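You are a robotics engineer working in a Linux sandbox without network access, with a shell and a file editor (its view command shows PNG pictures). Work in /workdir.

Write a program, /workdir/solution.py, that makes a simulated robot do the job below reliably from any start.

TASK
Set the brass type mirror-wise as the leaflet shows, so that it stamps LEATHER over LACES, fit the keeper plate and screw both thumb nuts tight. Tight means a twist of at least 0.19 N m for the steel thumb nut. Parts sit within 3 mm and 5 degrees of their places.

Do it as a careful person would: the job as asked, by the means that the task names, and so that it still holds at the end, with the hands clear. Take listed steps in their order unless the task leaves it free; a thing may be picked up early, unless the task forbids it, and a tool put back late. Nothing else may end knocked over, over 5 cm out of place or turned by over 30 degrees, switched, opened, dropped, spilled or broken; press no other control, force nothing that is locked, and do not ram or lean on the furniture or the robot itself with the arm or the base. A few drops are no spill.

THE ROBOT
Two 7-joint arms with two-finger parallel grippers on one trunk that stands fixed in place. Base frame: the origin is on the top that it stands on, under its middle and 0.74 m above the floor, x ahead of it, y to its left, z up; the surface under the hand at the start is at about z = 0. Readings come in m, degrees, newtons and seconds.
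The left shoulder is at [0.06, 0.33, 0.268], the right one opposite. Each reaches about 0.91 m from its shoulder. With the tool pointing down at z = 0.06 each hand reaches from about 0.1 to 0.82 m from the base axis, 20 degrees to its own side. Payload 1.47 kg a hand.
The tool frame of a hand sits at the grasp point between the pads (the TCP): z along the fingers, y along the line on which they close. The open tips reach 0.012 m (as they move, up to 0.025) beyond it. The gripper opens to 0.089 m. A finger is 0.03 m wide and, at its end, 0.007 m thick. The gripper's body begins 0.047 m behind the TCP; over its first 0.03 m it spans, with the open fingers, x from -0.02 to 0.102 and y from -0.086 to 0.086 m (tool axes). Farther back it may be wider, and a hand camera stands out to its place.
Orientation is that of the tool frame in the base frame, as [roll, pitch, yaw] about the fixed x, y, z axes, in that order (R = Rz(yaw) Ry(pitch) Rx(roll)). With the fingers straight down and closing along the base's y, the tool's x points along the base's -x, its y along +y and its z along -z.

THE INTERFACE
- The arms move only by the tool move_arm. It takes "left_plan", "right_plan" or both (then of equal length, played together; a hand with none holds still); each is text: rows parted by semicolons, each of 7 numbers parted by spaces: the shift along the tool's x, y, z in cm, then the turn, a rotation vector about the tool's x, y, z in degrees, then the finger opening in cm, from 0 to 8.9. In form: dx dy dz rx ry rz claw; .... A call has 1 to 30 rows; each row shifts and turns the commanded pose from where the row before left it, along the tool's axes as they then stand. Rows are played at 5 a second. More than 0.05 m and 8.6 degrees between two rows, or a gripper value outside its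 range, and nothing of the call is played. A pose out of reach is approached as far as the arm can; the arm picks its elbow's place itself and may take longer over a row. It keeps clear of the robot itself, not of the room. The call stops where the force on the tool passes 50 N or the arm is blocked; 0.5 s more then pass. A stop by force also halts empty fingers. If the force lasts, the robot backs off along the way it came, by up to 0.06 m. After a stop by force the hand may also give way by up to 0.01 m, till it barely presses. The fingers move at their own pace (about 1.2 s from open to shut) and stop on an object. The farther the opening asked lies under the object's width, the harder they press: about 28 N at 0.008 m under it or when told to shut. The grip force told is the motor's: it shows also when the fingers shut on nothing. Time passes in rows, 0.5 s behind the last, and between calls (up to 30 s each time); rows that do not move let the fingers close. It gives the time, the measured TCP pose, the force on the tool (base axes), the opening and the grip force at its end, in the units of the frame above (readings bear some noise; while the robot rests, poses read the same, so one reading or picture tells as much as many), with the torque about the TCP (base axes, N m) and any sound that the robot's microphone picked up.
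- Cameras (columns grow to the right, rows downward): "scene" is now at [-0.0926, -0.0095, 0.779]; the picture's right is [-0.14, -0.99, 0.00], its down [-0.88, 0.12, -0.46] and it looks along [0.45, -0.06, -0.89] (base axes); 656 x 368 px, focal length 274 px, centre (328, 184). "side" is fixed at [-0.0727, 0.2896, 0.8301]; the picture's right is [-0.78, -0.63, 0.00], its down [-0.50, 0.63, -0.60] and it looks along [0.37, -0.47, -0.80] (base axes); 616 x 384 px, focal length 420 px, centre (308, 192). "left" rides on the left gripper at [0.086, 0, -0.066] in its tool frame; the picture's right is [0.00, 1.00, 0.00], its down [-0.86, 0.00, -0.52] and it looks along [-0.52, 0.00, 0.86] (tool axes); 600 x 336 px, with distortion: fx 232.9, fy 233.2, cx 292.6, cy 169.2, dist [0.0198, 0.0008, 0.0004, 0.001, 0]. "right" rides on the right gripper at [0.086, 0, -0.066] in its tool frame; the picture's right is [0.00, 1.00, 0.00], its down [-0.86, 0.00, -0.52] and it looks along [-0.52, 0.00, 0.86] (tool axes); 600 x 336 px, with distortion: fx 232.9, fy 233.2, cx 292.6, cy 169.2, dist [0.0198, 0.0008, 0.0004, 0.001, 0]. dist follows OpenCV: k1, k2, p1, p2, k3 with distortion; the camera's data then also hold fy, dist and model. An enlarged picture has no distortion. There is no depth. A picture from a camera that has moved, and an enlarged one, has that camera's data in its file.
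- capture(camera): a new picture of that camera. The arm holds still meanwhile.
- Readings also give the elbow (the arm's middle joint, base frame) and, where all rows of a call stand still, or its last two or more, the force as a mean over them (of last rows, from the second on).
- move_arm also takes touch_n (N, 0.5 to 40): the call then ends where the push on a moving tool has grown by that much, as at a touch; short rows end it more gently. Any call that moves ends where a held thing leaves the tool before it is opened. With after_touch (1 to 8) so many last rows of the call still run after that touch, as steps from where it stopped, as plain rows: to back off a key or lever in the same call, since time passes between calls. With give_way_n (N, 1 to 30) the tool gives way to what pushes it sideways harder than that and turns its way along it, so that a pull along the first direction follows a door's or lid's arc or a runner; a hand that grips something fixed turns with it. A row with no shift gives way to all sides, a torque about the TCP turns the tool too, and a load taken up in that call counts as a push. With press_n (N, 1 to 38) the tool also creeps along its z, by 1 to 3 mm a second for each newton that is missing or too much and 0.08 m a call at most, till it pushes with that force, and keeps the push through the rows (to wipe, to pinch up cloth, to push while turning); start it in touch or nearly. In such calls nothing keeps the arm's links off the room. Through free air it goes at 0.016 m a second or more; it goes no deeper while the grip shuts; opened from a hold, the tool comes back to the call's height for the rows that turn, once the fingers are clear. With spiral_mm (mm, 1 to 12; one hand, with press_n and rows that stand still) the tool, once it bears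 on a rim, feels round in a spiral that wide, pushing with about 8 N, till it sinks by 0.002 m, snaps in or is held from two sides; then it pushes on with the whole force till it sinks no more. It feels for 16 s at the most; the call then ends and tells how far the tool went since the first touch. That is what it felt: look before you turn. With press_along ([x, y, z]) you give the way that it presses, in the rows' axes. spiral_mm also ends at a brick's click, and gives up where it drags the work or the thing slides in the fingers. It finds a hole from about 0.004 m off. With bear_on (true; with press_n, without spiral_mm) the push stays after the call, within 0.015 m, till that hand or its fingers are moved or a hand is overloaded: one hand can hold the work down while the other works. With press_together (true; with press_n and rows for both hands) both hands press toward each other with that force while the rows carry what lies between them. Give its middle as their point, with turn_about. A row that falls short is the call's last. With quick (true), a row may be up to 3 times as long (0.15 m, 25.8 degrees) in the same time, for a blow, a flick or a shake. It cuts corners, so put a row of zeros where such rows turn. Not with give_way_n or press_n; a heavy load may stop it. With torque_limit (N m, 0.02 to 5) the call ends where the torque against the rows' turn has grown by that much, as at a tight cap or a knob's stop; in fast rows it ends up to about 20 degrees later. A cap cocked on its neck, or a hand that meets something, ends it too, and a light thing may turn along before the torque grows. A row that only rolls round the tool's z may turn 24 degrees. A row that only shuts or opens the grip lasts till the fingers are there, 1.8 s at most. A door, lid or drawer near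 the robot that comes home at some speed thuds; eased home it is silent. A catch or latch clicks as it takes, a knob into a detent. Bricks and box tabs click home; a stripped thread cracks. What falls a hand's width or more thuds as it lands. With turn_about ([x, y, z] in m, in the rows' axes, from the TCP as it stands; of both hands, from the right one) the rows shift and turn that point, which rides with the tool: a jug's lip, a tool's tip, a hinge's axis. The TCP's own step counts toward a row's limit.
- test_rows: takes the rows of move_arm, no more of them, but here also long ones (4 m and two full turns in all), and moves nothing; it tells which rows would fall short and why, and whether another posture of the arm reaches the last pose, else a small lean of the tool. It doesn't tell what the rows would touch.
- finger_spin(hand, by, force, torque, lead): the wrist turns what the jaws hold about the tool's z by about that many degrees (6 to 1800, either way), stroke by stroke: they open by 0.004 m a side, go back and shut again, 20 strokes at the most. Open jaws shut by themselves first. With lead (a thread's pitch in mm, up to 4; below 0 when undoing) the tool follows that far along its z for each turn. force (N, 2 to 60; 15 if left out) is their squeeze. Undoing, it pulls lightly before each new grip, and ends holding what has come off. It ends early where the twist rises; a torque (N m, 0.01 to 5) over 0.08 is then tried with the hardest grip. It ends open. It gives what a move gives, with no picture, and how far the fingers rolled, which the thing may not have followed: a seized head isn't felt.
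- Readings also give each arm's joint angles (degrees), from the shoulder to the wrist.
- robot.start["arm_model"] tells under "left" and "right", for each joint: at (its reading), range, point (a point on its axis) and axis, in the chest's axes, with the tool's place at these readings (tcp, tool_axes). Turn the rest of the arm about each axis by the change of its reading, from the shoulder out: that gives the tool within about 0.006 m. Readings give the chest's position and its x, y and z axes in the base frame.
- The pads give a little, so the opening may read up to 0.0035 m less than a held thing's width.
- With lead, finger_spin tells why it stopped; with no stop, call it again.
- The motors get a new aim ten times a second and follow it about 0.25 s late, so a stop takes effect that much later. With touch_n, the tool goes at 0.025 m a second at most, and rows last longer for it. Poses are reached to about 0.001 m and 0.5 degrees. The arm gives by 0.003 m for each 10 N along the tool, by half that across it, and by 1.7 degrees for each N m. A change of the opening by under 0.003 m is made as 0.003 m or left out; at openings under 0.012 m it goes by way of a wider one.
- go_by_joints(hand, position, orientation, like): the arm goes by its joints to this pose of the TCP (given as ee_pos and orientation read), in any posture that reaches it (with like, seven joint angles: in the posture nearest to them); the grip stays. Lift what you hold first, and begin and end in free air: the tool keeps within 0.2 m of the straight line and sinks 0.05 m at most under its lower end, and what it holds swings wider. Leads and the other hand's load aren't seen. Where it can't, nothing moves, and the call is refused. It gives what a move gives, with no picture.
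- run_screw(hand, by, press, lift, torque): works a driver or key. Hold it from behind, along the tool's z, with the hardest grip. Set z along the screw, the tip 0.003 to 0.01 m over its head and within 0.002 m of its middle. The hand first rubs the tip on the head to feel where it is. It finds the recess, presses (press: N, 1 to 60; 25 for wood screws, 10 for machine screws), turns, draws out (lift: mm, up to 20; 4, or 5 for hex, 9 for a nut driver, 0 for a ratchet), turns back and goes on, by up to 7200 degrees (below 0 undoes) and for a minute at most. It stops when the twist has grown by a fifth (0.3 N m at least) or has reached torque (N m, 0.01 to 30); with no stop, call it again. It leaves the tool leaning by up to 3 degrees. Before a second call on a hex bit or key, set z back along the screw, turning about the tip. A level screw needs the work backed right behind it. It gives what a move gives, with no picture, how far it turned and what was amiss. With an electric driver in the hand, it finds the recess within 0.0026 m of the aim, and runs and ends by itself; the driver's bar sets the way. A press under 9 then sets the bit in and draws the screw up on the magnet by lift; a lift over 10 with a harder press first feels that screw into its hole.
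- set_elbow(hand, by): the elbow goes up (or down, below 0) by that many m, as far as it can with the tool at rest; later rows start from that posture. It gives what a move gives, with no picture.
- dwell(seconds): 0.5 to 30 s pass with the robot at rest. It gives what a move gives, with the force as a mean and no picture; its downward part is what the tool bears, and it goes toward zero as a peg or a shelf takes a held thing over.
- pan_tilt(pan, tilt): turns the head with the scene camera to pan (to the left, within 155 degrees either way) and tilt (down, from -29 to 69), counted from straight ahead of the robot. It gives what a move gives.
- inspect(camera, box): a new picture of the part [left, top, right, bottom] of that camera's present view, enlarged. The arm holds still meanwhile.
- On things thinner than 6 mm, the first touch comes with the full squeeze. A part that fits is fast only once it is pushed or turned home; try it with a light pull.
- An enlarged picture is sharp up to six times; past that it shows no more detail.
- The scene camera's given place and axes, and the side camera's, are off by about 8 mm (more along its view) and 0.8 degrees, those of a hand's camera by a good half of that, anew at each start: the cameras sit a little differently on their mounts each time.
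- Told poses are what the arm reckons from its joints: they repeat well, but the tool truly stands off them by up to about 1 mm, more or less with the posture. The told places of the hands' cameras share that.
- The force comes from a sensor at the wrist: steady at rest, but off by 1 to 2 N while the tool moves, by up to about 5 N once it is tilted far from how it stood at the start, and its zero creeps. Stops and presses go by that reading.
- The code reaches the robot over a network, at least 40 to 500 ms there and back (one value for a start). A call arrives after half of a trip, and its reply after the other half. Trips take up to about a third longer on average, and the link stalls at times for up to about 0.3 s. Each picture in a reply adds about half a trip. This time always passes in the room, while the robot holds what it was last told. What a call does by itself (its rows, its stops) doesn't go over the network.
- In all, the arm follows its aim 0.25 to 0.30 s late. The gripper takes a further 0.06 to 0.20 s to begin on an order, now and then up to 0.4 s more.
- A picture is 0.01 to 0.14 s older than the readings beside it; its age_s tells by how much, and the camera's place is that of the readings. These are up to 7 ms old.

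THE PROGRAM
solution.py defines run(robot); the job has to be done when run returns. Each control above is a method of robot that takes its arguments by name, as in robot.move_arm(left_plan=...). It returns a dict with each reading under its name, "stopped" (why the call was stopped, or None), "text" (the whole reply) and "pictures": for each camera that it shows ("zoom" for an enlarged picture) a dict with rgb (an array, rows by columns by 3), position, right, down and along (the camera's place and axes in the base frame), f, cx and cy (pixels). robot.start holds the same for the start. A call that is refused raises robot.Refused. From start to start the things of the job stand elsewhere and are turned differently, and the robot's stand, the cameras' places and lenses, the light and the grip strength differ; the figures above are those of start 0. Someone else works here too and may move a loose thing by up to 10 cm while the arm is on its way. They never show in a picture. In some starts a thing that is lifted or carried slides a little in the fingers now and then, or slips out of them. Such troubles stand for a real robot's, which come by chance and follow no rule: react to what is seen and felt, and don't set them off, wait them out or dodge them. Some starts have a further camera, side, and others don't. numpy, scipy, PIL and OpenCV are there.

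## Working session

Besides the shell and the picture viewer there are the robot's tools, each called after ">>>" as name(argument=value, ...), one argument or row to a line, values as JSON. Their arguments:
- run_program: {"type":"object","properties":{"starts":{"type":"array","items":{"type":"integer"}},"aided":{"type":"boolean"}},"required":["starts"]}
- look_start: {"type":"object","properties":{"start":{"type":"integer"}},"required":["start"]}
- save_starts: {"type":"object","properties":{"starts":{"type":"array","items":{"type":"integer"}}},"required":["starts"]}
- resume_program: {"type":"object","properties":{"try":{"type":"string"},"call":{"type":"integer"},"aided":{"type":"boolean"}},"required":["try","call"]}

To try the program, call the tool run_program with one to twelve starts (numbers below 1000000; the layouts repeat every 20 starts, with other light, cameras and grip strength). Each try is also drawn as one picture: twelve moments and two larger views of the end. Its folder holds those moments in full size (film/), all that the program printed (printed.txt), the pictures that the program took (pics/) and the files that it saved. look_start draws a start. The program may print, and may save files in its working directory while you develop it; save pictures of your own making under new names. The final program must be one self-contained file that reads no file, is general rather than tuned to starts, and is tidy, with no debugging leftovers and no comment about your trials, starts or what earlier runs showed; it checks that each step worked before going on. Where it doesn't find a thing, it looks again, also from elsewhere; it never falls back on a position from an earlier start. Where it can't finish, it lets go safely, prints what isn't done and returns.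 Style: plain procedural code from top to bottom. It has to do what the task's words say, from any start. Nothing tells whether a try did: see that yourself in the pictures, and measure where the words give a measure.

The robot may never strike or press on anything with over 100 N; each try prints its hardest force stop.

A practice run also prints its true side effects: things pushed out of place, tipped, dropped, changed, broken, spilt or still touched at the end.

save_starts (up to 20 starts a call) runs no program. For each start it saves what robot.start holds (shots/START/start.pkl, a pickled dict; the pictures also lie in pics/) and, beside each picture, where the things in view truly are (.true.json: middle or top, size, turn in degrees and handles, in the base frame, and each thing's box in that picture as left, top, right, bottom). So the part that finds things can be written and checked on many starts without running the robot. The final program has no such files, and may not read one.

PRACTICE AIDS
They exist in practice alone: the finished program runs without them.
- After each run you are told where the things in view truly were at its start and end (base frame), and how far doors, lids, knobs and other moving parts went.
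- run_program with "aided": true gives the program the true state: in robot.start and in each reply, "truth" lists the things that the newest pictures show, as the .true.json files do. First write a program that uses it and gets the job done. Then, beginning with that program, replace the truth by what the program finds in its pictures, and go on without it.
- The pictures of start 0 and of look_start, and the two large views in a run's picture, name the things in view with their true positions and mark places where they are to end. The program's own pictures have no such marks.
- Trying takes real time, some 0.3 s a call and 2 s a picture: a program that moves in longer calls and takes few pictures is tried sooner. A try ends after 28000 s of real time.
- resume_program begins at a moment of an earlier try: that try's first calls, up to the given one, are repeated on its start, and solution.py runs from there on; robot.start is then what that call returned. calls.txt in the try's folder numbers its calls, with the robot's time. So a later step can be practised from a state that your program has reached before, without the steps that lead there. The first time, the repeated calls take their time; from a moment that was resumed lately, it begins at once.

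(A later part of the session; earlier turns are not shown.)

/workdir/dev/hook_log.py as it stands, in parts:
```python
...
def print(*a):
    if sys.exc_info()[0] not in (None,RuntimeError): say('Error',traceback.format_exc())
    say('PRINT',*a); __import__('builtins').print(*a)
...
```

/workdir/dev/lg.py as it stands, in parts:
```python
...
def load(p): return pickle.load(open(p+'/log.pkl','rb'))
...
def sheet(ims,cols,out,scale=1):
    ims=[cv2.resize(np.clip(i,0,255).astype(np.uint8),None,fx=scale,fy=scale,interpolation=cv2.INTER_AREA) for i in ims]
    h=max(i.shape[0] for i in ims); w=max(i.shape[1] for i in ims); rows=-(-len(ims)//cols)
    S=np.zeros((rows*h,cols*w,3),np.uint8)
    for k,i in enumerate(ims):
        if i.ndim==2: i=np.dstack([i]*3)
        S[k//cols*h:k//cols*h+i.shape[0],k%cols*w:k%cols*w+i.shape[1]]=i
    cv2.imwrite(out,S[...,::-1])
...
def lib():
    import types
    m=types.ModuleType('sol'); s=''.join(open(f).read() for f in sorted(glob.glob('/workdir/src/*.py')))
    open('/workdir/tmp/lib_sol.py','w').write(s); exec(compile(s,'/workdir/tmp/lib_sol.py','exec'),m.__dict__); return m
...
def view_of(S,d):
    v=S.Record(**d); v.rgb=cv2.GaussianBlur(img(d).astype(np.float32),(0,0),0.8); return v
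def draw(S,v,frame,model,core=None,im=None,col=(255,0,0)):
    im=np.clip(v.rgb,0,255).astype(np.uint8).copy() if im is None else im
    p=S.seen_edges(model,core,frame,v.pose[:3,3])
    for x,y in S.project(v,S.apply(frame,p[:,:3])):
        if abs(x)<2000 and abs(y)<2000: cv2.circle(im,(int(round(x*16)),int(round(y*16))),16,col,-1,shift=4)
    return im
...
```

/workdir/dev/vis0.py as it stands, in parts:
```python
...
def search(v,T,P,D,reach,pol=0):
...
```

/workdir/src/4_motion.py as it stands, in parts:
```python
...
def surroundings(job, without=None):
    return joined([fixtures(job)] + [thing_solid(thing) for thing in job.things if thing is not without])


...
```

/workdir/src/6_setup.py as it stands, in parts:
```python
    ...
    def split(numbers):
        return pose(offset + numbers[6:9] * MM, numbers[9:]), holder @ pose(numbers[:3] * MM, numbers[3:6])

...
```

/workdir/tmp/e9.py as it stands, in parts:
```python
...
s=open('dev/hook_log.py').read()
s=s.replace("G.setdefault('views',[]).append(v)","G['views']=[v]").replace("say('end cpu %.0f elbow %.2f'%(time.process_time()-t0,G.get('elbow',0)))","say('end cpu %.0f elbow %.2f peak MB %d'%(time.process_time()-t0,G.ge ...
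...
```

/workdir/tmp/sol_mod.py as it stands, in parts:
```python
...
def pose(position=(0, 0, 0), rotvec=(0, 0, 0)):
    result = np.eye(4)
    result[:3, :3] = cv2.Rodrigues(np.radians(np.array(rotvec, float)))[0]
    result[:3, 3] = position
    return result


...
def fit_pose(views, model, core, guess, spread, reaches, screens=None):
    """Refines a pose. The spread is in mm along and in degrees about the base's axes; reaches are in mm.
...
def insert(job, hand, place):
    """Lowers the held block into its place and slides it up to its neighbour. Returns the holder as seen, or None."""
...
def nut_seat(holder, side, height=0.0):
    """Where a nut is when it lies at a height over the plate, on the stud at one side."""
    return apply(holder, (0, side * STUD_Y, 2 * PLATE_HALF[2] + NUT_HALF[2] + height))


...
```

```bash
cd /workdir; cat src/5_vision.py src/6_setup.py; cat dev/lg.py
```

```text
# ---------------------------------------------------------------- seeing

def camera_pose(picture):
    result = pose(picture["position"])
    axes = np.column_stack([picture["right"], picture["down"], picture["along"]])
    result[:3, :3] = Rotation.from_matrix(axes).as_matrix()
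    return result


def make_view(picture, correction):
    """An enlarged picture with its camera's corrected pose."""
    rgb = picture["rgb"].astype(np.float32)
    return Record(pose=camera_pose(picture) @ correction, focal=picture["f"],
                  centre=np.array([picture["cx"], picture["cy"]]), rgb=cv2.GaussianBlur(rgb, (0, 0), 0.8),
                  screens=boxes(), tool=None, hand=None)


def project(view, points):
    local = (points - view.pose[:3, 3]) @ view.pose[:3, :3]
    return local[..., :2] / np.maximum(local[..., 2:], 1e-3) * view.focal + view.centre


def sample(image, pixels):
    pixels = pixels.astype(np.float32)
    return cv2.remap(image, pixels[..., 0], pixels[..., 1], cv2.INTER_LINEAR, borderMode=cv2.BORDER_REPLICATE)


def in_picture(view, pixels, margin=2):
    height, width = view.rgb.shape[:2]
    return ((pixels >= margin) & (pixels < [width - 1 - margin, height - 1 - margin])).all(axis=-1)


def enlarge(job, camera, at, correction, target, span):
    """A view of a target that shows a given span across, from a camera that stands at a pose."""
    lens = job.lenses[camera]
    size = np.array(lens["rgb"].shape[1::-1])
    local = apply(inverse(at), target)
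    middle = local[:2] / local[2] * lens["f"] + [lens["cx"], lens["cy"]]
    half = size / 2 * np.clip(span * lens["f"] / local[2] / size[0], 1 / 6, 0.98)
    middle = np.clip(middle, half, size - half)
    box = [int(round(value)) for value in (*(middle - half), *(middle + half))]
    return make_view(job.robot.inspect(camera=camera, box=box)["pictures"]["zoom"], correction)


def hand_view(job, hand, target, span):
    arm = job.arms[hand]
    view = enlarge(job, hand, arm.aim @ arm.mount @ arm.correction, arm.correction, target, span)
    view.hand, view.tool = hand, view.pose @ inverse(arm.mount @ arm.correction)
    view.screens = placed(view.tool, finger_solid(job.reading[hand + "_grip_width"]))
    return view


def scene_view(job, target, span):
    return enlarge(job, "scene", job.head @ job.head_correction, job.head_correction, target, span)


def from_above(view, grid):
    """A view's colours at a grid of points, and which of those points it shows."""
    pixels = project(view, grid)
    shown = in_picture(view, pixels)
    spacing = np.linalg.norm(pixels[1:, 1:] - pixels[:-1, :-1], axis=-1)[shown[1:, 1:]] / 2 ** 0.5
    shrink = np.median(spacing) if len(spacing) else 0
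    image = cv2.GaussianBlur(view.rgb, (0, 0), 0.4 * shrink) if shrink > 1.5 else view.rgb
    return sample(image, pixels), shown


def ground_grid(middle, reach, cell, height):
    x, y = (middle[k] + cell * np.arange(-round(reach[k] / cell), round(reach[k] / cell) + 1) for k in (0, 1))
    return np.stack([*np.meshgrid(x, y), np.full((len(y), len(x)), height)], axis=-1)


def edge_field(colours):
    """The edges of an image as two channels: their strength times cosine and sine of twice their angle."""
    logs = np.log(colours + 25)
    dx, dy = cv2.Sobel(logs, -1, 1, 0, scale=1 / 8), cv2.Sobel(logs, -1, 0, 1, scale=1 / 8)
    field = np.stack([(dy ** 2 - dx ** 2).mean(axis=2), (-2 * dx * dy).mean(axis=2)], axis=-1)
    return cv2.GaussianBlur(field / (np.linalg.norm(field, axis=2, keepdims=True) + 0.05 ** 2), (0, 0), 0.8)


def on_ground(points, eye, height):
    """Where points appear on a level plane, seen from the eye."""
    return eye[:2] + (points[:, :2] - eye[:2]) * (height - eye[2]) / (points[:, 2:] - eye[2])


def seen_edges(model, core, frame, eye):
    if core is None:
        return model
    return model[~hidden(model[:, :3], apply(inverse(frame), eye), core, 0.3 * MM)]


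def match(views, model, core, guesses, reach, cell, tint=None):
    """Slides each guessed pose over the ground and scores how well the views show the model's edges there.

    The guesses share their x and y. A tint gives, for a view and the colours on a grid, how much each
    point looks like the thing, and for a pose the polygons that should look so and those that shouldn't.
    Returns for each guess a map of scores, and the grid of shifts that belongs to the maps.
    """
    middle = guesses[0][:3, 3]
    height = np.mean([guess[2, 3] for guess in guesses])
    pad = int((np.linalg.norm(model[:, :3], axis=1).max() * 1.3 + 0.006) / cell)
    grid = ground_grid(middle, np.round(np.divide(reach, cell)) * cell + pad * cell, cell, height)
    scores = [0] * len(guesses)
    for view in views:
        eye = view.pose[:3, 3]
        colours, shown = from_above(view, grid)
        shown &= ~hidden(grid.reshape(-1, 3), eye, view.screens, -2 * MM).reshape(shown.shape)
        looks = np.zeros(shown.shape) if tint is None else tint[0](view, colours)
        field = (np.dstack([edge_field(colours), looks]) * shown[..., None]).astype(np.float32)
        for k, guess in enumerate(guesses):
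            part = seen_edges(model, core, guess, eye)
            spots = on_ground(apply(guess, part[:, :3]), eye, height)
            ahead = on_ground(apply(guess, part[:, :3] + part[:, 3:6] * MM), eye, height) - spots
            angle = 2 * np.arctan2(ahead[:, 1], ahead[:, 0])
            weight = np.minimum(np.linalg.norm(ahead, axis=1) / MM, 1)
            column, row = np.clip(np.round((spots - middle[:2]) / cell).astype(int) + pad, 0, 2 * pad).T
            stamp = np.zeros((2 * pad + 1, 2 * pad + 1, 3), np.float32)
            np.add.at(stamp, (row, column), np.column_stack([np.cos(angle), np.sin(angle), 0 * angle])
                      * (weight / weight.sum())[:, None])
            if tint is not None:
                stamp[..., 2] = tint[1](guess, eye, lambda p: (on_ground(p, eye, height) - middle[:2]) / cell + pad,
                                        stamp.shape[:2])
            scores[k] = scores[k] + cv2.matchTemplate(field, stamp, cv2.TM_CCORR) / len(views)
    return scores, (grid[pad:-pad, pad:-pad] - middle) * [1, 1, 0]


def best_matches(views, model, core, guesses, reach, cell, tint=None, taken=()):
    """Each guess at its best shift that keeps it off the places taken, as (score, pose), the best first."""
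    scores, shifts = match(views, model, core, guesses, reach, cell, tint)
    found = []
    for score, guess in zip(scores, guesses):
        for place in taken:
            score[np.linalg.norm(guess[:3, 3] + shifts - place, axis=-1) < 9.5 * MM] = -1
        found.append((float(score.max()), pose(shifts.reshape(-1, 3)[score.argmax()]) @ guess))
    return sorted(found, key=RATING, reverse=True)


def find_edges(view, frame, part, reach):
    """Looks across each projected edge for the picture's edge. Returns its pixels, normals and what was found."""
    points = apply(frame, part[:, :3])
    pixels = project(view, points)
    along = unit(project(view, points + part[:, 3:6] @ frame[:3, :3].T * 0.1 * MM) - pixels)
    across = along[:, ::-1] * [1, -1]
    reach = max(2.0, reach * view.focal / np.median((points - view.pose[:3, 3]) @ view.pose[:3, 2]))
    steps = np.linspace(-reach - 1, reach + 1, int(min(4 * reach, 120)) // 2 * 2 + 5)
    profile = sum(sample(view.rgb, (pixels + k * along)[:, None] + across[:, None] * steps[:, None])
                  for k in (-1.5, 0, 1.5)) / 3
    slope = (profile[:, 2:] - profile[:, :-2]) / (steps[2] - steps[0])
    strength = np.where(part[:, 6:] == 0, np.sqrt((slope ** 2).mean(axis=2)), slope.mean(axis=2) * part[:, 6:])
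    contrast = strength / (profile[:, 1:-1].mean(axis=2) + 25)
    left, mid, right = strength[:, :-2], strength[:, 1:-1], strength[:, 2:]
    worth = ((mid >= left) & (mid > right)) * np.minimum(contrast[:, 1:-1], 0.1) * (1.5 - (steps[2:-2] / reach) ** 2)
    pick = (np.arange(len(part)), worth.argmax(axis=1))
    offset = steps[2:-2][pick[1]] + (steps[1] - steps[0]) * np.clip(
        (left - right)[pick] / np.minimum(2 * (left - 2 * mid + right)[pick], -1e-6), -0.5, 0.5)
    found = (worth[pick] > 0) & (contrast[:, 1:-1][pick] > 0.018)
    return pixels + across * offset[:, None], across, found


def fit_edges(views, model, core, place, spread, reaches, screens=None):
    """Fits numbers, each near zero within its spread, so that place(numbers, view) puts the model on its edges.

    Returns the numbers and the share of the edges in sight that the pictures bear out.
    """
    numbers = np.zeros(len(spread))
    for reach in reaches:
        sightings, count = [], 0
        for view in views:
            frame, eye = place(numbers, view), view.pose[:3, 3]
            part = seen_edges(model, core, frame, eye)
            points = apply(frame, part[:, :3])
            free = in_picture(view, project(view, points), 4) & ~hidden(points, eye, view.screens, -0.5 * MM)
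            if screens is not None:
                free &= ~hidden(points, eye, screens, 0.7 * MM)
            if free.sum() > 2:
                pixels, across, found = find_edges(view, frame, part[free], reach)
                scale = np.median((points[free] - eye) @ view.pose[:3, 2]) / view.focal
                sightings.append((view, part[free][found], pixels[found], across[found] * scale))
                count += free.sum()
        if sum(len(sighting[1]) for sighting in sightings) < 10:
            return numbers, 0.0

        def misses(values):
            return np.concatenate([((project(v, apply(place(values, v), part[:, :3])) - pixels) * across).sum(axis=1)
                                   for v, part, pixels, across in sightings])

        miss = misses(numbers)
        slopes = np.column_stack([(misses(numbers + step) - miss) / 1e-3 for step in np.diag(spread) * 1e-3])
        change = np.zeros(len(spread))
        for _ in range(6):
            weight = 1 / (1 + ((miss + slopes @ change) / (reach / 3)) ** 2) ** 2 / (reach / 1.5) ** 2
            change = -np.linalg.solve((slopes.T * weight) @ slopes + np.eye(len(spread)),
                                      (slopes.T * weight) @ miss + numbers / spread)
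        numbers = numbers + change * spread
    return numbers, float((np.abs(miss + slopes @ change) < reach / 2).sum() / count)


def fit_pose(views, model, core, guess, spread, reaches, screens=None):
    """Refines a pose. The spread is in mm along and in degrees about the base's axes; reaches are in mm.

    Each of several views may be off by a little of its own.
    """
    def place(numbers, view=None):
        frame = moved_to(pose(rotvec=numbers[3:6]) @ guess, guess[:3, 3] + numbers[:3] * MM)
        for k, own in enumerate(numbers[6:].reshape(-1, 2)):
            if views[k] is view:
                frame[:3, 3] += view.pose[:3, :2] @ own * MM
        return frame

    spread = np.array([*spread, *[0.25] * 2 * len(views) * (len(views) > 1)], float)
    numbers, support = fit_edges(views, model, core, place, spread, np.array(reaches) * MM, screens)
    return place(numbers), support


# ---------------------------------------------------------------- finding the work

def new_job(robot):
    """The record of all that is known."""
    job = Record(robot=robot, reading=robot.start, arms={}, things=[], places=type_places(), lost_at=None,
                 holder=None, holder_in_doubt=False, bench=None, leaflet=None,
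                 head=None, head_correction=np.eye(4), lenses=robot.start["pictures"])
    for hand in HANDS:
        aim = tool_pose(robot.start, hand)
        job.arms[hand] = Record(aim=aim, opening=OPEN, parked=False, load=None, grip=None, holder=None,
                                setbacks=[], trail=[], correction=np.eye(4),
                                mount=inverse(aim) @ camera_pose(robot.start["pictures"][hand]))
    return job


def aim_head(job, target):
    way = np.subtract(target, job.lenses["scene"]["position"])
    job.robot.pan_tilt(pan=float(heading(way)), tilt=float(min(slant(unit(way)) - 90, 68)))
    job.head = camera_pose(job.robot.capture(camera="scene")["pictures"]["scene"])


def find_holder(job):
    """Finds the holder and its board with the head camera."""
    model = np.vstack([HOLDER_OUTLINE, HOLDER_SLOTS, HOLDER_HANDLE])
    for target in ((0.35, 0, HOLDER_TOP), (0.35, 0.2, HOLDER_TOP), (0.35, -0.2, HOLDER_TOP)):
        aim_head(job, target)
        view = scene_view(job, target, 1.05)
        guesses = [pose(target, (0, 0, yaw)) for yaw in range(-30, 31, 2)]
        for _, guess in best_matches([view], model, None, guesses, (0.15, 0.2), 2 * MM)[:3]:
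            holder, support = fit_pose([view], np.vstack([HOLDER_OUTLINE, BOARD_OUTLINE]), None, guess,
                                       (10, 10, 15, 1, 1, 2), (8, 8, 5, 3, 2))
            if support > 0.6:
                job.holder = job.bench = moved_to(level(holder), (*holder[:2, 3], HOLDER_TOP))
                return view, holder
    raise RuntimeError("the type holder is not in sight")


def correct_head(job, view, holder_seen):
    """Corrects the head camera's pose so that it shows the holder where it is known to be."""
    truer = job.holder @ inverse(holder_seen) @ view.pose
    job.head_correction = job.head_correction @ inverse(view.pose) @ truer
    view.pose = truer
    return job.holder


def find_leaflet(job):
    """Finds the foot of the leaflet, which stands behind the board and is in the hands' way."""
    for span in (0.9, 1.2):
        middle = apply(job.holder, (0.23, 0, -HOLDER_TOP))
        view = scene_view(job, middle, span)
        guesses = [moved_to(job.holder, middle) @ turn(z=yaw) for yaw in range(-16, 17)]
        fits = [fit_pose([view], LEAFLET_FOOT, None, guess, (10, 10, 0.1, 0.1, 0.1, 2), (12, 8, 4, 2))
                for _, guess in best_matches([view], LEAFLET_FOOT, None, guesses, (0.07, 0.12), 2 * MM)[:3]]
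        leaflet, support = max(fits, key=SUPPORT)
        if support > 0.6:
            job.leaflet = leaflet
            return
    raise RuntimeError("the leaflet is not in sight")


def fit_mount(views, holder):
    """The camera's correction and the holder's pose that explain views of it from all round, and their support."""
    model = np.vstack([HOLDER_OUTLINE, HOLDER_SLOTS, HOLDER_HANDLE])
    guesses = [holder @ turn(z=yaw) for yaw in range(-4, 5)]
    seen = []
    for view in views:
        _, guess = best_matches([view], model, None, guesses, (0.03, 0.03), 2 * MM)[0]
        seen.append(fit_pose([view], HOLDER_OUTLINE, None, guess, (10, 10, 12, 0.6, 0.6, 2), (10, 8, 5, 3, 2))[0])
    middle = np.array([*np.mean([frame[:2, 3] for frame in seen], axis=0), HOLDER_TOP])
    holder = pose(middle, (0, 0, np.median([heading(frame[:3, 0]) for frame in seen])))
    offset = np.mean([(middle - frame[:3, 3]) @ view.pose[:3, :3] for frame, view in zip(seen, views)], axis=0)

    def split(numbers):
        return pose(offset + numbers[6:9] * MM, numbers[9:]), holder @ pose(numbers[:3] * MM, numbers[3:6])

    def place(numbers, view):
        correction, frame = split(numbers)
        return view.pose @ inverse(view.pose @ correction) @ frame

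    spread = np.array([10, 10, 0.01, 0.1, 0.1, 2, 6, 6, 10, 1, 1, 1])
    numbers, support = fit_edges(views, HOLDER_OUTLINE, None, place, spread, np.array([6, 6, 4, 2, 1, 1]) * MM)
    return *split(numbers), support


def calibrate(job, hand):
    """Finds how the hand's camera truly sits, and the holder's pose. Tells whether that worked."""
    arm = job.arms[hand]
    bearing = heading(job.holder[:3, 3] - shoulder(hand))
    views = []
    for yaw in (40, 130, 220, 310):
        for tilt, centred, height in ((15, arm.mount[:3, 3], 0.175), (0, (0, 0, 0), 0.085)):
            attitude = tool_down((0, 0, 0), bearing + yaw * SIDE[hand], tilt)
            goal = moved_to(attitude, apply(job.holder, (0, 0, height)) - apply(attitude, centred))
            if not travel(job, hand, goal, OPEN):
                views.append(hand_view(job, hand, job.holder[:3, 3], 0.32))
    if len(views) < 6:
        return False
    correction, holder, support = fit_mount(views, job.holder)
    if support > 0.7:
        arm.correction, arm.holder = arm.correction @ correction, holder
        job.holder = job.bench = level(holder)
    return support > 0.7


def set_up(job):
    for hand in HANDS:
        aside = tool_down((0.38, 0.4 * SIDE[hand], 0.22), 120 * SIDE[hand])
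        if hop(job, hand, between(job.arms[hand].aim, aside, stride=0.2, swing=100)):
            raise RuntimeError(f"the {hand} hand cannot get out of the way")
    view, seen = find_holder(job)
    seen = correct_head(job, view, seen)
    find_leaflet(job)
    for hand in HANDS:
        if not (calibrate(job, hand) or calibrate(job, hand)):
            raise RuntimeError(f"the {hand} camera does not make out the holder")
    job.leaflet = job.holder @ inverse(seen) @ job.leaflet
    correct_head(job, view, seen)


import pickle,sys,glob,numpy as np,cv2
sys.path.insert(0,'/workdir')
def load(p): return pickle.load(open(p+'/log.pkl','rb'))
def img(v): return cv2.imdecode(v['png'],1)
def sheet(ims,cols,out,scale=1):
    ims=[cv2.resize(np.clip(i,0,255).astype(np.uint8),None,fx=scale,fy=scale,interpolation=cv2.INTER_AREA) for i in ims]
    h=max(i.shape[0] for i in ims); w=max(i.shape[1] for i in ims); rows=-(-len(ims)//cols)
    S=np.zeros((rows*h,cols*w,3),np.uint8)
    for k,i in enumerate(ims):
        if i.ndim==2: i=np.dstack([i]*3)
        S[k//cols*h:k//cols*h+i.shape[0],k%cols*w:k%cols*w+i.shape[1]]=i
    cv2.imwrite(out,S[...,::-1])
import json,os
def lib():
    import types
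    m=types.ModuleType('sol'); s=''.join(open(f).read() for f in sorted(glob.glob('/workdir/src/*.py')))
    open('/workdir/tmp/lib_sol.py','w').write(s); exec(compile(s,'/workdir/tmp/lib_sol.py','exec'),m.__dict__); return m
def pic(path):
    j=json.load(open(path[:-4]+'.json')); j['rgb']=cv2.imread(path)[...,::-1]; return j
def view_of(S,d):
    v=S.Record(**d); v.rgb=cv2.GaussianBlur(img(d).astype(np.float32),(0,0),0.8); return v
def draw(S,v,frame,model,core=None,im=None,col=(255,0,0)):
    im=np.clip(v.rgb,0,255).astype(np.uint8).copy() if im is None else im
    p=S.seen_edges(model,core,frame,v.pose[:3,3])
    for x,y in S.project(v,S.apply(frame,p[:,:3])):
        if abs(x)<2000 and abs(y)<2000: cv2.circle(im,(int(round(x*16)),int(round(y*16))),16,col,-1,shift=4)
    return im
def looks(S,pattern='/workdir/runs/00[78]*'):
    for r in sorted(glob.glob(pattern)):
        L,T,J=load(r)
        if J is None: continue
        for t in T:
            vs=[e[1] for e in L if e[0][0]=='look' and e[0][1]==t['name'] and np.allclose(e[0][2],t['centre'])]
            if vs: yield r.split('_')[-1],t,[view_of(S,v) for v in vs],J
```

```bash
cd /workdir; grep -n "def track_holder" -A32 src/*.py | cut -d- -f3- | cut -c1-130; grep -n "def look_at" -A30 src/*.py | cut -d- -f3-; cat > tmp/v337.py <<'E'
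import sys; sys.path.insert(0,'dev')
from lg import *
S=lib()
import __main__; __main__.Record=S.Record
L,J=load('runs/041_start337')
ims=[]
for tag,c,vs,extra in L:
    if tag=='sight_holder' and c in (352,710,757):
        v=view_of(S,vs[0]); hand,target,j=extra
        print(c,hand,j.arms[hand].holder[:3,3]*1000,j.holder[:3,3]*1000,j.bench[:3,3]*1000)
        ims.append(draw(S,v,j.arms[hand].holder,np.vstack([S.HOLDER_OUTLINE,S.HOLDER_SLOTS])))
print([(t,c) for t,c,_,_ in L if t=='sight_holder'])
sheet(ims,1,'tmp/o.png',1.5)
E
python3 tmp/v337.py
```

```text
src/8_stock.py:171:def track_holder(job):
    """Looks whether the holder has been shifted; if so, all that is set in it has gone along."""
    views = look_at(job, job.holder[:3, 3], WIDE_LOOKS, 0.42)
    if not views:
        return
    job.holder_in_doubt = False
    known = job.arms[views[0].hand].holder
    guesses = [known @ turn(z=yaw) for yaw in range(-40, 41, 2)]
    guess = best_matches(views, np.vstack([HOLDER_OUTLINE, HOLDER_HANDLE]), None, guesses, (0.11, 0.11), 2 * MM)[0][1]
    screens = joined([thing_solid(thing) for thing in job.things if not thing.done])
    fits = [fit_pose(views, HOLDER_OUTLINE, None, start, (3, 3, 0.01, 0.01, 0.01, 2), (4, 3, 2, 1.2), screens)
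            for start in (known, guess)]
    seen, support = max(fits, key=SUPPORT)
    distance, angle = apart(known, seen)
    if support > 0.7 and (distance > MM or angle > 0.5):
        step = seen @ inverse(known)
        job.holder = step @ job.holder
        for arm in job.arms.values():
            arm.holder = step @ arm.holder
        for thing in job.things:
            thing.pose = step @ thing.pose if thing.done else thing.pose


src/8_stock.py:12:def look_at(job, spot, standpoints, span, hands=HANDS):
    """Views of a spot from whichever hand suits; standpoints say where the spot is to lie in the tool's frame."""
    options = []
    for hand in hands:
        for yaw, tilt, spread in ((y, t, s) for y in range(0, 360, 30) for t in (0, 20, -20, 40) for s in (1, 0.5)):
            goals = [tool_down(spot, yaw, tilt) @ pose(np.multiply(point, (-1, -spread, -1))) for point in standpoints]
            strain = max(strain_at(hand, goal) for goal in goals)
            if strain < 1:
                cost = max(hand_cost(job, hand, goal, strain) for goal in goals)
                options.append((cost + abs(tilt) / 25 + 1 / spread, hand, goals))
    tries = 0
    for _, hand, goals in sorted(options, key=RATING):
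        if clearance(goals, hand_solid(OPEN), obstacles(job, hand)).min() > 0.015:
            if apart(job.arms[hand].aim, goals[-1])[0] < apart(job.arms[hand].aim, goals[0])[0]:
                goals.reverse()
            views = [hand_view(job, hand, spot, span) for goal in goals if not travel(job, hand, goal, OPEN)]
            tries += 1
            if len(views) > len(goals) / 2 or tries > 3:
                return views
    return []


def lacking(job):
    return [kind for kind, count in COUNTS.items()
            for _ in range(count - sum(thing.kind == kind for thing in job.things))]


def identify(job, views, spot, reach):
    """The block or nut that the views show near a spot, or None."""
    found = find_block(job, views, spot, reach, BLOCK_RESTS)
    if found is None or found.score < (1 if found.letter else 1.13):
352 left [299.8252301   49.12728631  29.99938253] [301.27317422  49.53567746  29.99989038] [301.27317422  49.53567746  29.99989038]
710 left [297.62323514  48.56935674  29.99940179] [299.07268387  48.97237518  29.99990388] [301.27317422  49.53567746  29.99989038]
757 left [297.62323514  48.56935674  29.99940179] [299.07268387  48.97237518  29.99990388] [301.27317422  49.53567746  29.99989038]
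[('sight_holder', 290), ('sight_holder', 321), ('sight_holder', 352), ('sight_holder', 416), ('sight_holder', 710), ('sight_holder', 757), ('sight_holder', 806), ('sight_holder', 869), ('sight_holder', 935), ('sight_holder', 999), ('sight_holder', 1061), ('sight_holder', 1088), ('sight_holder', 1139), ('sight_holder', 1206), ('sight_holder', 1780)]
```

View /workdir/tmp/o.png

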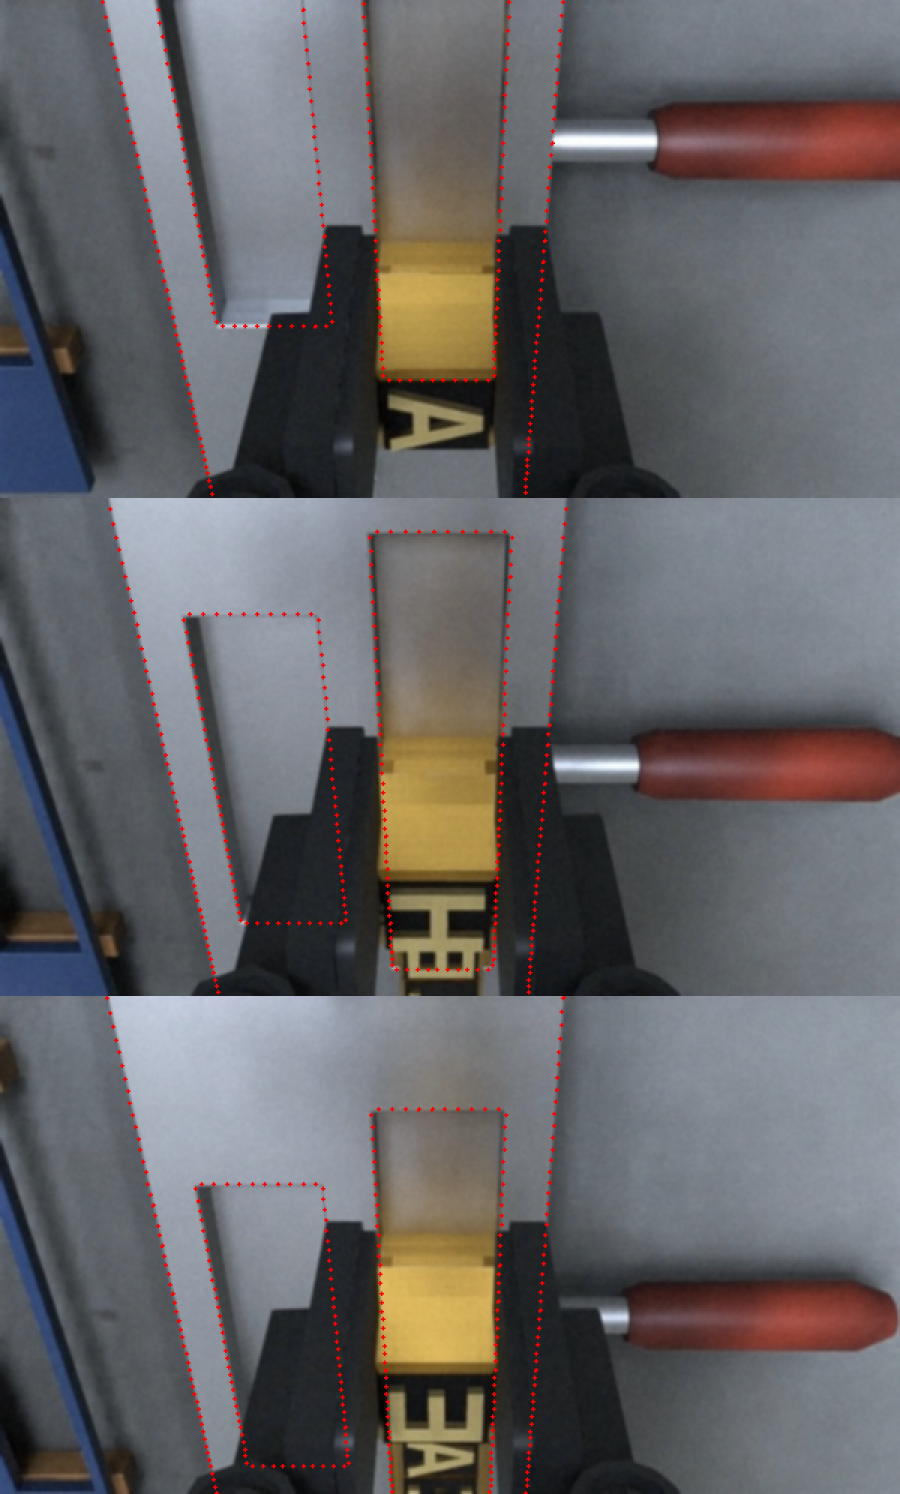

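```bash
cd /workdir; cat > tmp/stat_ins.py <<'E'
import glob,re,numpy as np,collections
def vec(s): return np.array([float(x) for x in s.split()])
rows=[]
for r in sorted(glob.glob('runs/03[0-9]_*')+glob.glob('runs/04*')):
    try: L=open(r+'/log.txt').read().split('\n')
    except: continue
    cur=None; hand=None; kind=None
    for l in L:
        m=re.search(r'pick (\w+) .*\| (left|right)',l)
        if m: kind,hand=m.group(1),m.group(2); cur=None
        m=re.search(r'in hand True shift \[(.*?)\]',l)
        if m: ih=vec(m.group(1))
        m=re.search(r'= sight_holder \[(.*?)\]',l)
        if m and kind=='block': cur=dict(run=r[5:],hand=hand,ih=ih,sh=vec(m.group(1)),sp=None,touch=None,sits=None); rows.append(cur)
        if cur:
            m=re.search(r"'touch_n': 8\} err \[(.*?)\]",l)
            if m and cur['touch'] is None: cur['touch']=vec(m.group(1))
            m=re.search(r"'spiral_mm': 3\} err \[(.*?)\]",l)
            if m and cur['sp'] is None: cur['sp']=vec(m.group(1)); cur['sank']='sank' in l
            m=re.search(r"sits True .*?\[(.*?)\]",l)
            if m and cur['sits'] is None: cur['sits']=vec(m.group(1))
G=collections.defaultdict(list)
for r in rows: G[r['run'],r['hand']].append(r)
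np.set_printoptions(precision=1,suppress=True,linewidth=200)
for k,v in G.items():
    sp=[r for r in v if r['sp'] is not None]
    print(k[0],k[1][0],'n',len(v),'spir',len(sp),'ihy %.1f'%np.median([r['ih'][1] for r in v]),'shx %.1f'%np.median([r['sh'][0] for r in v]),
      'touchx',np.array([r['touch'][0] for r in v if r['touch'] is not None]), 'spx',np.array([r['sp'][0] for r in sp]),''.join('+' if r['sank'] else '-' for r in sp))
print(len(rows),sum(r['sp'] is not None for r in rows),sum(r['sp'] is not None and not r['sank'] for r in rows))
E
python3 tmp/stat_ins.py | tail -75; grep -n "def look_in_hand" -A32 src/*.py | cut -d- -f3-; grep -n "HOLDER_SLOTS =" -B3 -A3 src/3_shapes.py
```

```text
030_start248 r n 4 spir 1 ihy 0.9 shx 0.1 touchx [ 0.   0.3 -0.4  0.4] spx [-1.7] +
031_start259 r n 3 spir 0 ihy 0.3 shx 0.0 touchx [-0.7 -0.2 -0.3] spx [] 
031_start259 l n 2 spir 2 ihy -0.2 shx 0.3 touchx [0.9 0.8] spx [-2.8 -2.3] ++
032_start261 l n 4 spir 3 ihy 0.2 shx 0.1 touchx [ 0.4 -0.3  0.6  0.7] spx [-0.8 -1.8 -2.1] +++
032_start261 r n 8 spir 0 ihy 0.3 shx -0.1 touchx [-0.9  0.2  0.1  0.3  0.3 -0.4  0.2 -0.6] spx [] 
032_start266 l n 10 spir 0 ihy 0.7 shx -0.2 touchx [ 0.3 -0.1  1.3  0.3  0.2 -0.3  0.8  0.2  0.7 -0.2] spx [] 
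032_start266 r n 3 spir 0 ihy 0.5 shx 0.0 touchx [0.8 0.3 0.7] spx [] 
032_start269 r n 4 spir 1 ihy 0.2 shx -0.1 touchx [-0.6 -0.5  0.2  1.2] spx [-2.2] +
032_start269 l n 13 spir 6 ihy 0.5 shx 0.3 touchx [ 0.2  0.6  0.4  0.6 -0.3 -0.6 -0.2 -0.2 -0.3 -0.1 -1.1  0.1  0.5] spx [-1.8 -2.1 -2.2 -2.7 -1.8 -2.2] ++++++
032_start274 r n 7 spir 1 ihy 0.0 shx 0.1 touchx [-0.6 -0.4  1.   0.4  0.   0.1  0.1] spx [-1.8] +
032_start274 l n 7 spir 0 ihy -0.2 shx -0.1 touchx [-0.   0.4 -0.1  0.1  0.4  0.   0.5] spx [] 
032_start275 r n 3 spir 1 ihy 0.7 shx 0.3 touchx [-0.1 -0.5  0.1] spx [-1.7] +
032_start278 r n 7 spir 4 ihy 0.6 shx -0.3 touchx [ 1.2  0.6  0.3  0.5  0.6 -0.5  0.2] spx [-2.6 -1.8 -1.3 -2.1] ++++
032_start278 l n 5 spir 3 ihy 0.7 shx -0.2 touchx [ 0.1 -0.3  0.9  0.9  0.6] spx [-2.5 -2.4 -2.3] +++
033_start280 r n 3 spir 2 ihy 0.9 shx -0.4 touchx [0.4 1.  0.3] spx [-2.2 -2.5] ++
033_start280 l n 9 spir 5 ihy 0.5 shx -0.4 touchx [-0.1  0.7 -0.2 -0.2  1.   0.9 -0.4 -0.4 -1.3] spx [-2.1 -2.7 -1.8 -2.6 -3. ] +++++
033_start282 r n 5 spir 0 ihy -0.9 shx -0.4 touchx [0.1 0.6 0.3 0.1 0.7] spx [] 
033_start282 l n 7 spir 0 ihy -0.9 shx -0.1 touchx [ 1.   0.8  0.6  0.7  0.7  0.7 -0.2] spx [] 
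033_start283 l n 10 spir 0 ihy 0.1 shx -0.2 touchx [ 0.6  0.6 -0.2  0.7  0.3  0.3  0.4 -0.3  0.4  0.6] spx [] 
033_start283 r n 2 spir 0 ihy -0.2 shx 0.3 touchx [-0.3 -0.7] spx [] 
033_start287 l n 6 spir 1 ihy -0.4 shx 0.0 touchx [-0.6  0.3 -0.4  0.4 -0.4] spx [1.2] +
033_start287 r n 8 spir 1 ihy -0.2 shx 0.1 touchx [-0.3 -0.2 -0.1  0.2  1.  -0.2 -0.3] spx [-1.9] +
033_start289 l n 10 spir 2 ihy -0.9 shx -0.1 touchx [ 0.7  0.8  0.7  1.1 -0.3  0.6  0.8 -0.4  0.3  1. ] spx [ 1.2 -1.5] ++
033_start289 r n 2 spir 1 ihy -0.6 shx -0.1 touchx [0.7 0.1] spx [-2.] +
033_start294 l n 9 spir 1 ihy 0.9 shx 0.0 touchx [0.7 0.7 0.2 0.7 0.2 1.  0.8 0.7 0.3] spx [-1.8] +
033_start294 r n 3 spir 0 ihy 0.4 shx 0.1 touchx [0.7 0.7 0.8] spx [] 
033_start295 r n 10 spir 1 ihy 0.7 shx 0.2 touchx [ 0.2  0.2  0.1 -0.4  0.5 -0.4 -0.5  0.2  0.4  0.1] spx [-1.3] +
033_start295 l n 2 spir 0 ihy 1.0 shx 0.3 touchx [-1.2 -0.4] spx [] 
033_start296 r n 11 spir 8 ihy -0.4 shx -0.1 touchx [ 0.4 -0.2 -0.   0.8  0.7  1.2  1.2  0.5  0.7 -0.6 -0.4] spx [-2.2 -2.7 -1.9 -1.9 -3.1 -2.4 -2.3 -0.2] ++++++++
033_start296 l n 2 spir 1 ihy -0.7 shx 0.1 touchx [ 1. -0.] spx [-2.6] +
039_start302 r n 12 spir 0 ihy -0.3 shx 0.0 touchx [ 0.1  0.2 -0.  -0.   0.1 -0.2  0.5  0.8  0.8  0.5  0.3 -0. ] spx [] 
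039_start304 l n 11 spir 0 ihy 0.2 shx 0.2 touchx [0.7 0.5 0.3 0.7 0.1 0.6 0.7 0.5 0.5 0.6 0.5] spx [] 
039_start304 r n 1 spir 0 ihy -0.1 shx 0.0 touchx [0.] spx [] 
039_start306 l n 15 spir 4 ihy -0.4 shx -0.1 touchx [ 0.6 -0.4 -0.4  0.2 -0.  -0.8  1.   0.3 -0.5  0.1  0.1  0.2  0.6] spx [-2.5 -2.4 -1.1 -2.1] ++++
039_start308 r n 12 spir 4 ihy 0.4 shx 0.2 touchx [ 0.2  0.1 -0.  -0.2  0.  -0.4  0.8 -0.6  0.6  0.3 -0.1  0.4] spx [-2.5 -1.9 -2.1 -2.1] ++++
040_start306 r n 3 spir 1 ihy 0.1 shx 0.1 touchx [-0.5  0.1 -0.5] spx [-1.7] +
040_start306 l n 9 spir 5 ihy -0.5 shx 0.0 touchx [ 0.2 -0.3  0.2 -0.9  0.4  0.7 -0.2  0.3  0.2] spx [-2.  -2.  -1.4 -1.6 -1.4] +++++
040_start312 l n 12 spir 2 ihy -1.0 shx 0.0 touchx [ 0.7  1.2  1.4  1.2  0.9  1.  -0.4 -0.1 -0.4 -0.5 -0.2  0.7] spx [-2.1  1.5] ++
040_start313 l n 7 spir 4 ihy 1.1 shx -0.1 touchx [0.7 0.6 0.2 0.4 0.2 0.6 0.6] spx [-2.5 -2.1 -1.2 -2.7] ++++
040_start313 r n 5 spir 0 ihy 0.9 shx 0.3 touchx [ 0.9 -0.6 -0.9  0.9 -0.7] spx [] 
040_start314 r n 7 spir 3 ihy 0.3 shx 0.0 touchx [-0.5 -0.4 -0.6 -0.3  0.6  0.5  0.6] spx [-2.6 -2.2 -2.4] +++
040_start314 l n 5 spir 2 ihy -0.5 shx -0.1 touchx [ 0.   0.2  1.4 -0.1 -0. ] spx [-2.1 -2. ] ++
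040_start315 r n 12 spir 5 ihy 0.9 shx 0.2 touchx [ 0.7  0.3 -0.   0.5 -0.7  0.3  0.   0.5  0.5  0.4  0.4  0.3] spx [-1.6 -2.3 -2.1 -1.8 -1.8] +++++
040_start316 r n 10 spir 0 ihy -0.3 shx 0.0 touchx [0.7 0.4 0.3 0.4 0.8 0.4 0.1 0.5 0.2 0.5] spx [] 
040_start316 l n 2 spir 0 ihy 0.5 shx 0.1 touchx [0.2 0.7] spx [] 
040_start317 l n 3 spir 0 ihy 0.2 shx -0.4 touchx [0.5 0.5 0.6] spx [] 
040_start317 r n 1 spir 0 ihy -0.3 shx 0.2 touchx [0.1] spx [] 
040_start318 r n 4 spir 0 ihy -0.8 shx 0.1 touchx [ 0.6  0.8  0.3 -0.7] spx [] 
040_start319 r n 5 spir 1 ihy -0.8 shx -0.1 touchx [ 0.1 -0.4 -0.2  0.5  1. ] spx [-1.2] +
040_start319 l n 7 spir 0 ihy -0.3 shx 0.2 touchx [0.5 1.1 0.8 0.8 0.3 0.4 0.3] spx [] 
041_start317 l n 10 spir 1 ihy 0.1 shx -0.1 touchx [0.8 0.7 0.4 1.3 0.4 0.6 0.6 0.3 0.5 0. ] spx [0.6] +
041_start317 r n 2 spir 0 ihy 0.0 shx 0.2 touchx [-0.1  0.2] spx [] 
041_start318 r n 8 spir 1 ihy -0.4 shx 0.0 touchx [-0.1  0.4  0.2  0.4 -0.   0.2  0.1 -1. ] spx [-2.1] +
041_start318 l n 4 spir 1 ihy -0.6 shx -0.1 touchx [0.9 0.4 0.8 0.6] spx [-1.4] +
041_start331 l n 8 spir 5 ihy 0.8 shx -0.4 touchx [ 1.1  1.1  0.8  1.  -0.   0.2  0.5  0.3] spx [-5.4  0.2  0.8  1.   0.5] -++++
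041_start331 r n 4 spir 0 ihy 0.4 shx -0.2 touchx [0.1 1.  0.2 0.4] spx [] 
041_start337 l n 11 spir 7 ihy -1.0 shx -0.2 touchx [0.6 0.9 0.6 0.7 0.3 0.8 0.1 0.5 1.1 0.9 0.5] spx [-3.7 -2.3 -2.1 -2.4 -2.1 -1.5 -2.2] -++++++
041_start337 r n 1 spir 1 ihy -0.2 shx -0.1 touchx [0.8] spx [-2.3] +
370 92 2
src/a_handle.py:56:def look_in_hand(job, hand):
    """Measures how the load sits between the fingers. Tells whether it was made out."""
    arm = job.arms[hand]
    thing, held = arm.load, arm.grip.held
    model, core = model_of(thing.kind, thing.letter), CORES[thing.kind]
    view = hand_view(job, hand, apply(arm.aim, held[:3, 3]), 0.3 if thing.kind == "plate" else 0.075)
    closing_in = (1.2, 0.8, 0.5) if thing.kind == "block" else (1.5, 1, 0.8)

    def fit(guess, spread, reaches):
        """A pose near the guess, rated by its support and by how little it has turned since it was gripped."""
        def place(numbers, _=None):
            return view.tool @ moved_to(pose(rotvec=numbers[3:]) @ guess, guess[:3, 3] + numbers[:3] * MM)

        numbers, support = fit_edges([view], model, core, place, np.array(spread), np.array(reaches) * MM)
        frame = inverse(view.tool) @ place(numbers)
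        return support - apart(held, frame)[1] / 200, frame

    rating, seen = fit(held, (1.5, 0.7, 0.15, 0.3, 1, 0.7), (2, *closing_in))
    slid = (0.5, 1, 0.5), [(0, 0, 0)]  # how freely the load may turn in the fit, and turns to begin from
    swung = (0.5, 6, 0.5), [(0, y, 0) for y in (0, -10, 10, -22, 22)]
    askew = (4, 6, 4), [(x, 0, z) for x in (0, -7, 7) for z in (0, -8, 8)]
    for play_room, turns in (slid, swung, askew):
        if rating < 0.7:
            guesses = [moved_to(turn(*angles) @ held, held[:3, 3] + np.array([x, 0, z]) * MM)
                       for angles in turns for x in (0, -3, 3, -6, 6) for z in (0, 3, 6)]
            rough = sorted((fit(guess, (3, 1, 3, *play_room), (2.5, 1.5)) for guess in guesses), key=RATING)
            rival = max((fit(guess, (2, 1, 2, *play_room), closing_in) for _, guess in rough[-4:]), key=RATING)
            rating, seen = rival if rival[0] > rating + 0.08 else (rating, seen)
    if rating > 0.5:
        arm.grip.held = seen
    return rating > 0.5


50-
51-
52-HOLDER_OUTLINE = edges(rectangle(-37.8, 37.8, -104.8, 104.8, 0), 2.5, sign=1)
53:HOLDER_SLOTS = np.vstack([edges(rectangle(5, 29, -57.2, 57.2, 0), 2.5),
54-                          edges(rectangle(-29, -5, -41.1, 41.1, 0), 2.5)])
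55-HOLDER_HANDLE = np.vstack([edges([(58, y, -8), (110, y, -8)], 2.5, closed=False) for y in (-7, 7)])
56-BOARD_OUTLINE = edges(rectangle(-135, 145, -300, 300, -16), 8)
```

```bash
cd /workdir; cat > tmp/v337b.py <<'E'
import sys; sys.path.insert(0,'dev')
from lg import *
S=lib()
import __main__; __main__.Record=S.Record
L,J=load('runs/041_start337')
ims=[]
np.set_printoptions(precision=1,suppress=True)
for tag,c,vs,extra in L:
    if tag=='look' and c in (1245,1724):
        views=[view_of(S,v) for v in vs]; spot,j=extra
        for h in (0,3,6,9):
            f,s=S.fit_pose(views,S.NUT_EDGES,S.NUT_CORE,S.pose(S.nut_seat(j.holder,-1,h*S.MM)),(1.5,1.5,1.5,4,4,0.01),(2.5,2,1.2,0.8),S.surroundings(j))
            print(c,views[0].hand,h,(f[:3,3]-S.nut_seat(j.holder,-1))*1000,s)
            if h==0: f0=f
        for v in views: ims.append(draw(S,v,f0,S.NUT_EDGES,S.NUT_CORE))
        print((j.arms['left'].holder[:3,3]-j.holder[:3,3])*1000,(j.arms['right'].holder[:3,3]-j.holder[:3,3])*1000)
sheet(ims,3,'tmp/o.png',0.9)
E
python3 tmp/v337b.py
```

```text
1245 left 0 [-2.6 -0.3  0.4] 0.5423728813559322
1245 left 3 [-1.5  0.2  3.1] 0.43537414965986393
1245 left 6 [-0.4  0.5  5.2] 0.37755102040816324
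1245 left 9 [0.2 0.2 8.2] 0.30847457627118646
[-1.5 -0.3 -0. ] [0. 0. 0.]
1724 left 0 [-2.1 -0.4 -0.2] 0.8542372881355932
1724 left 3 [-2.  -0.4  0. ] 0.8614864864864865
1724 left 6 [-0.4 -0.5  3.6] 0.5
1724 left 9 [-0.4 -0.6  9.3] 0.29931972789115646
[-1.5 -0.3 -0. ] [0. 0. 0.]
```

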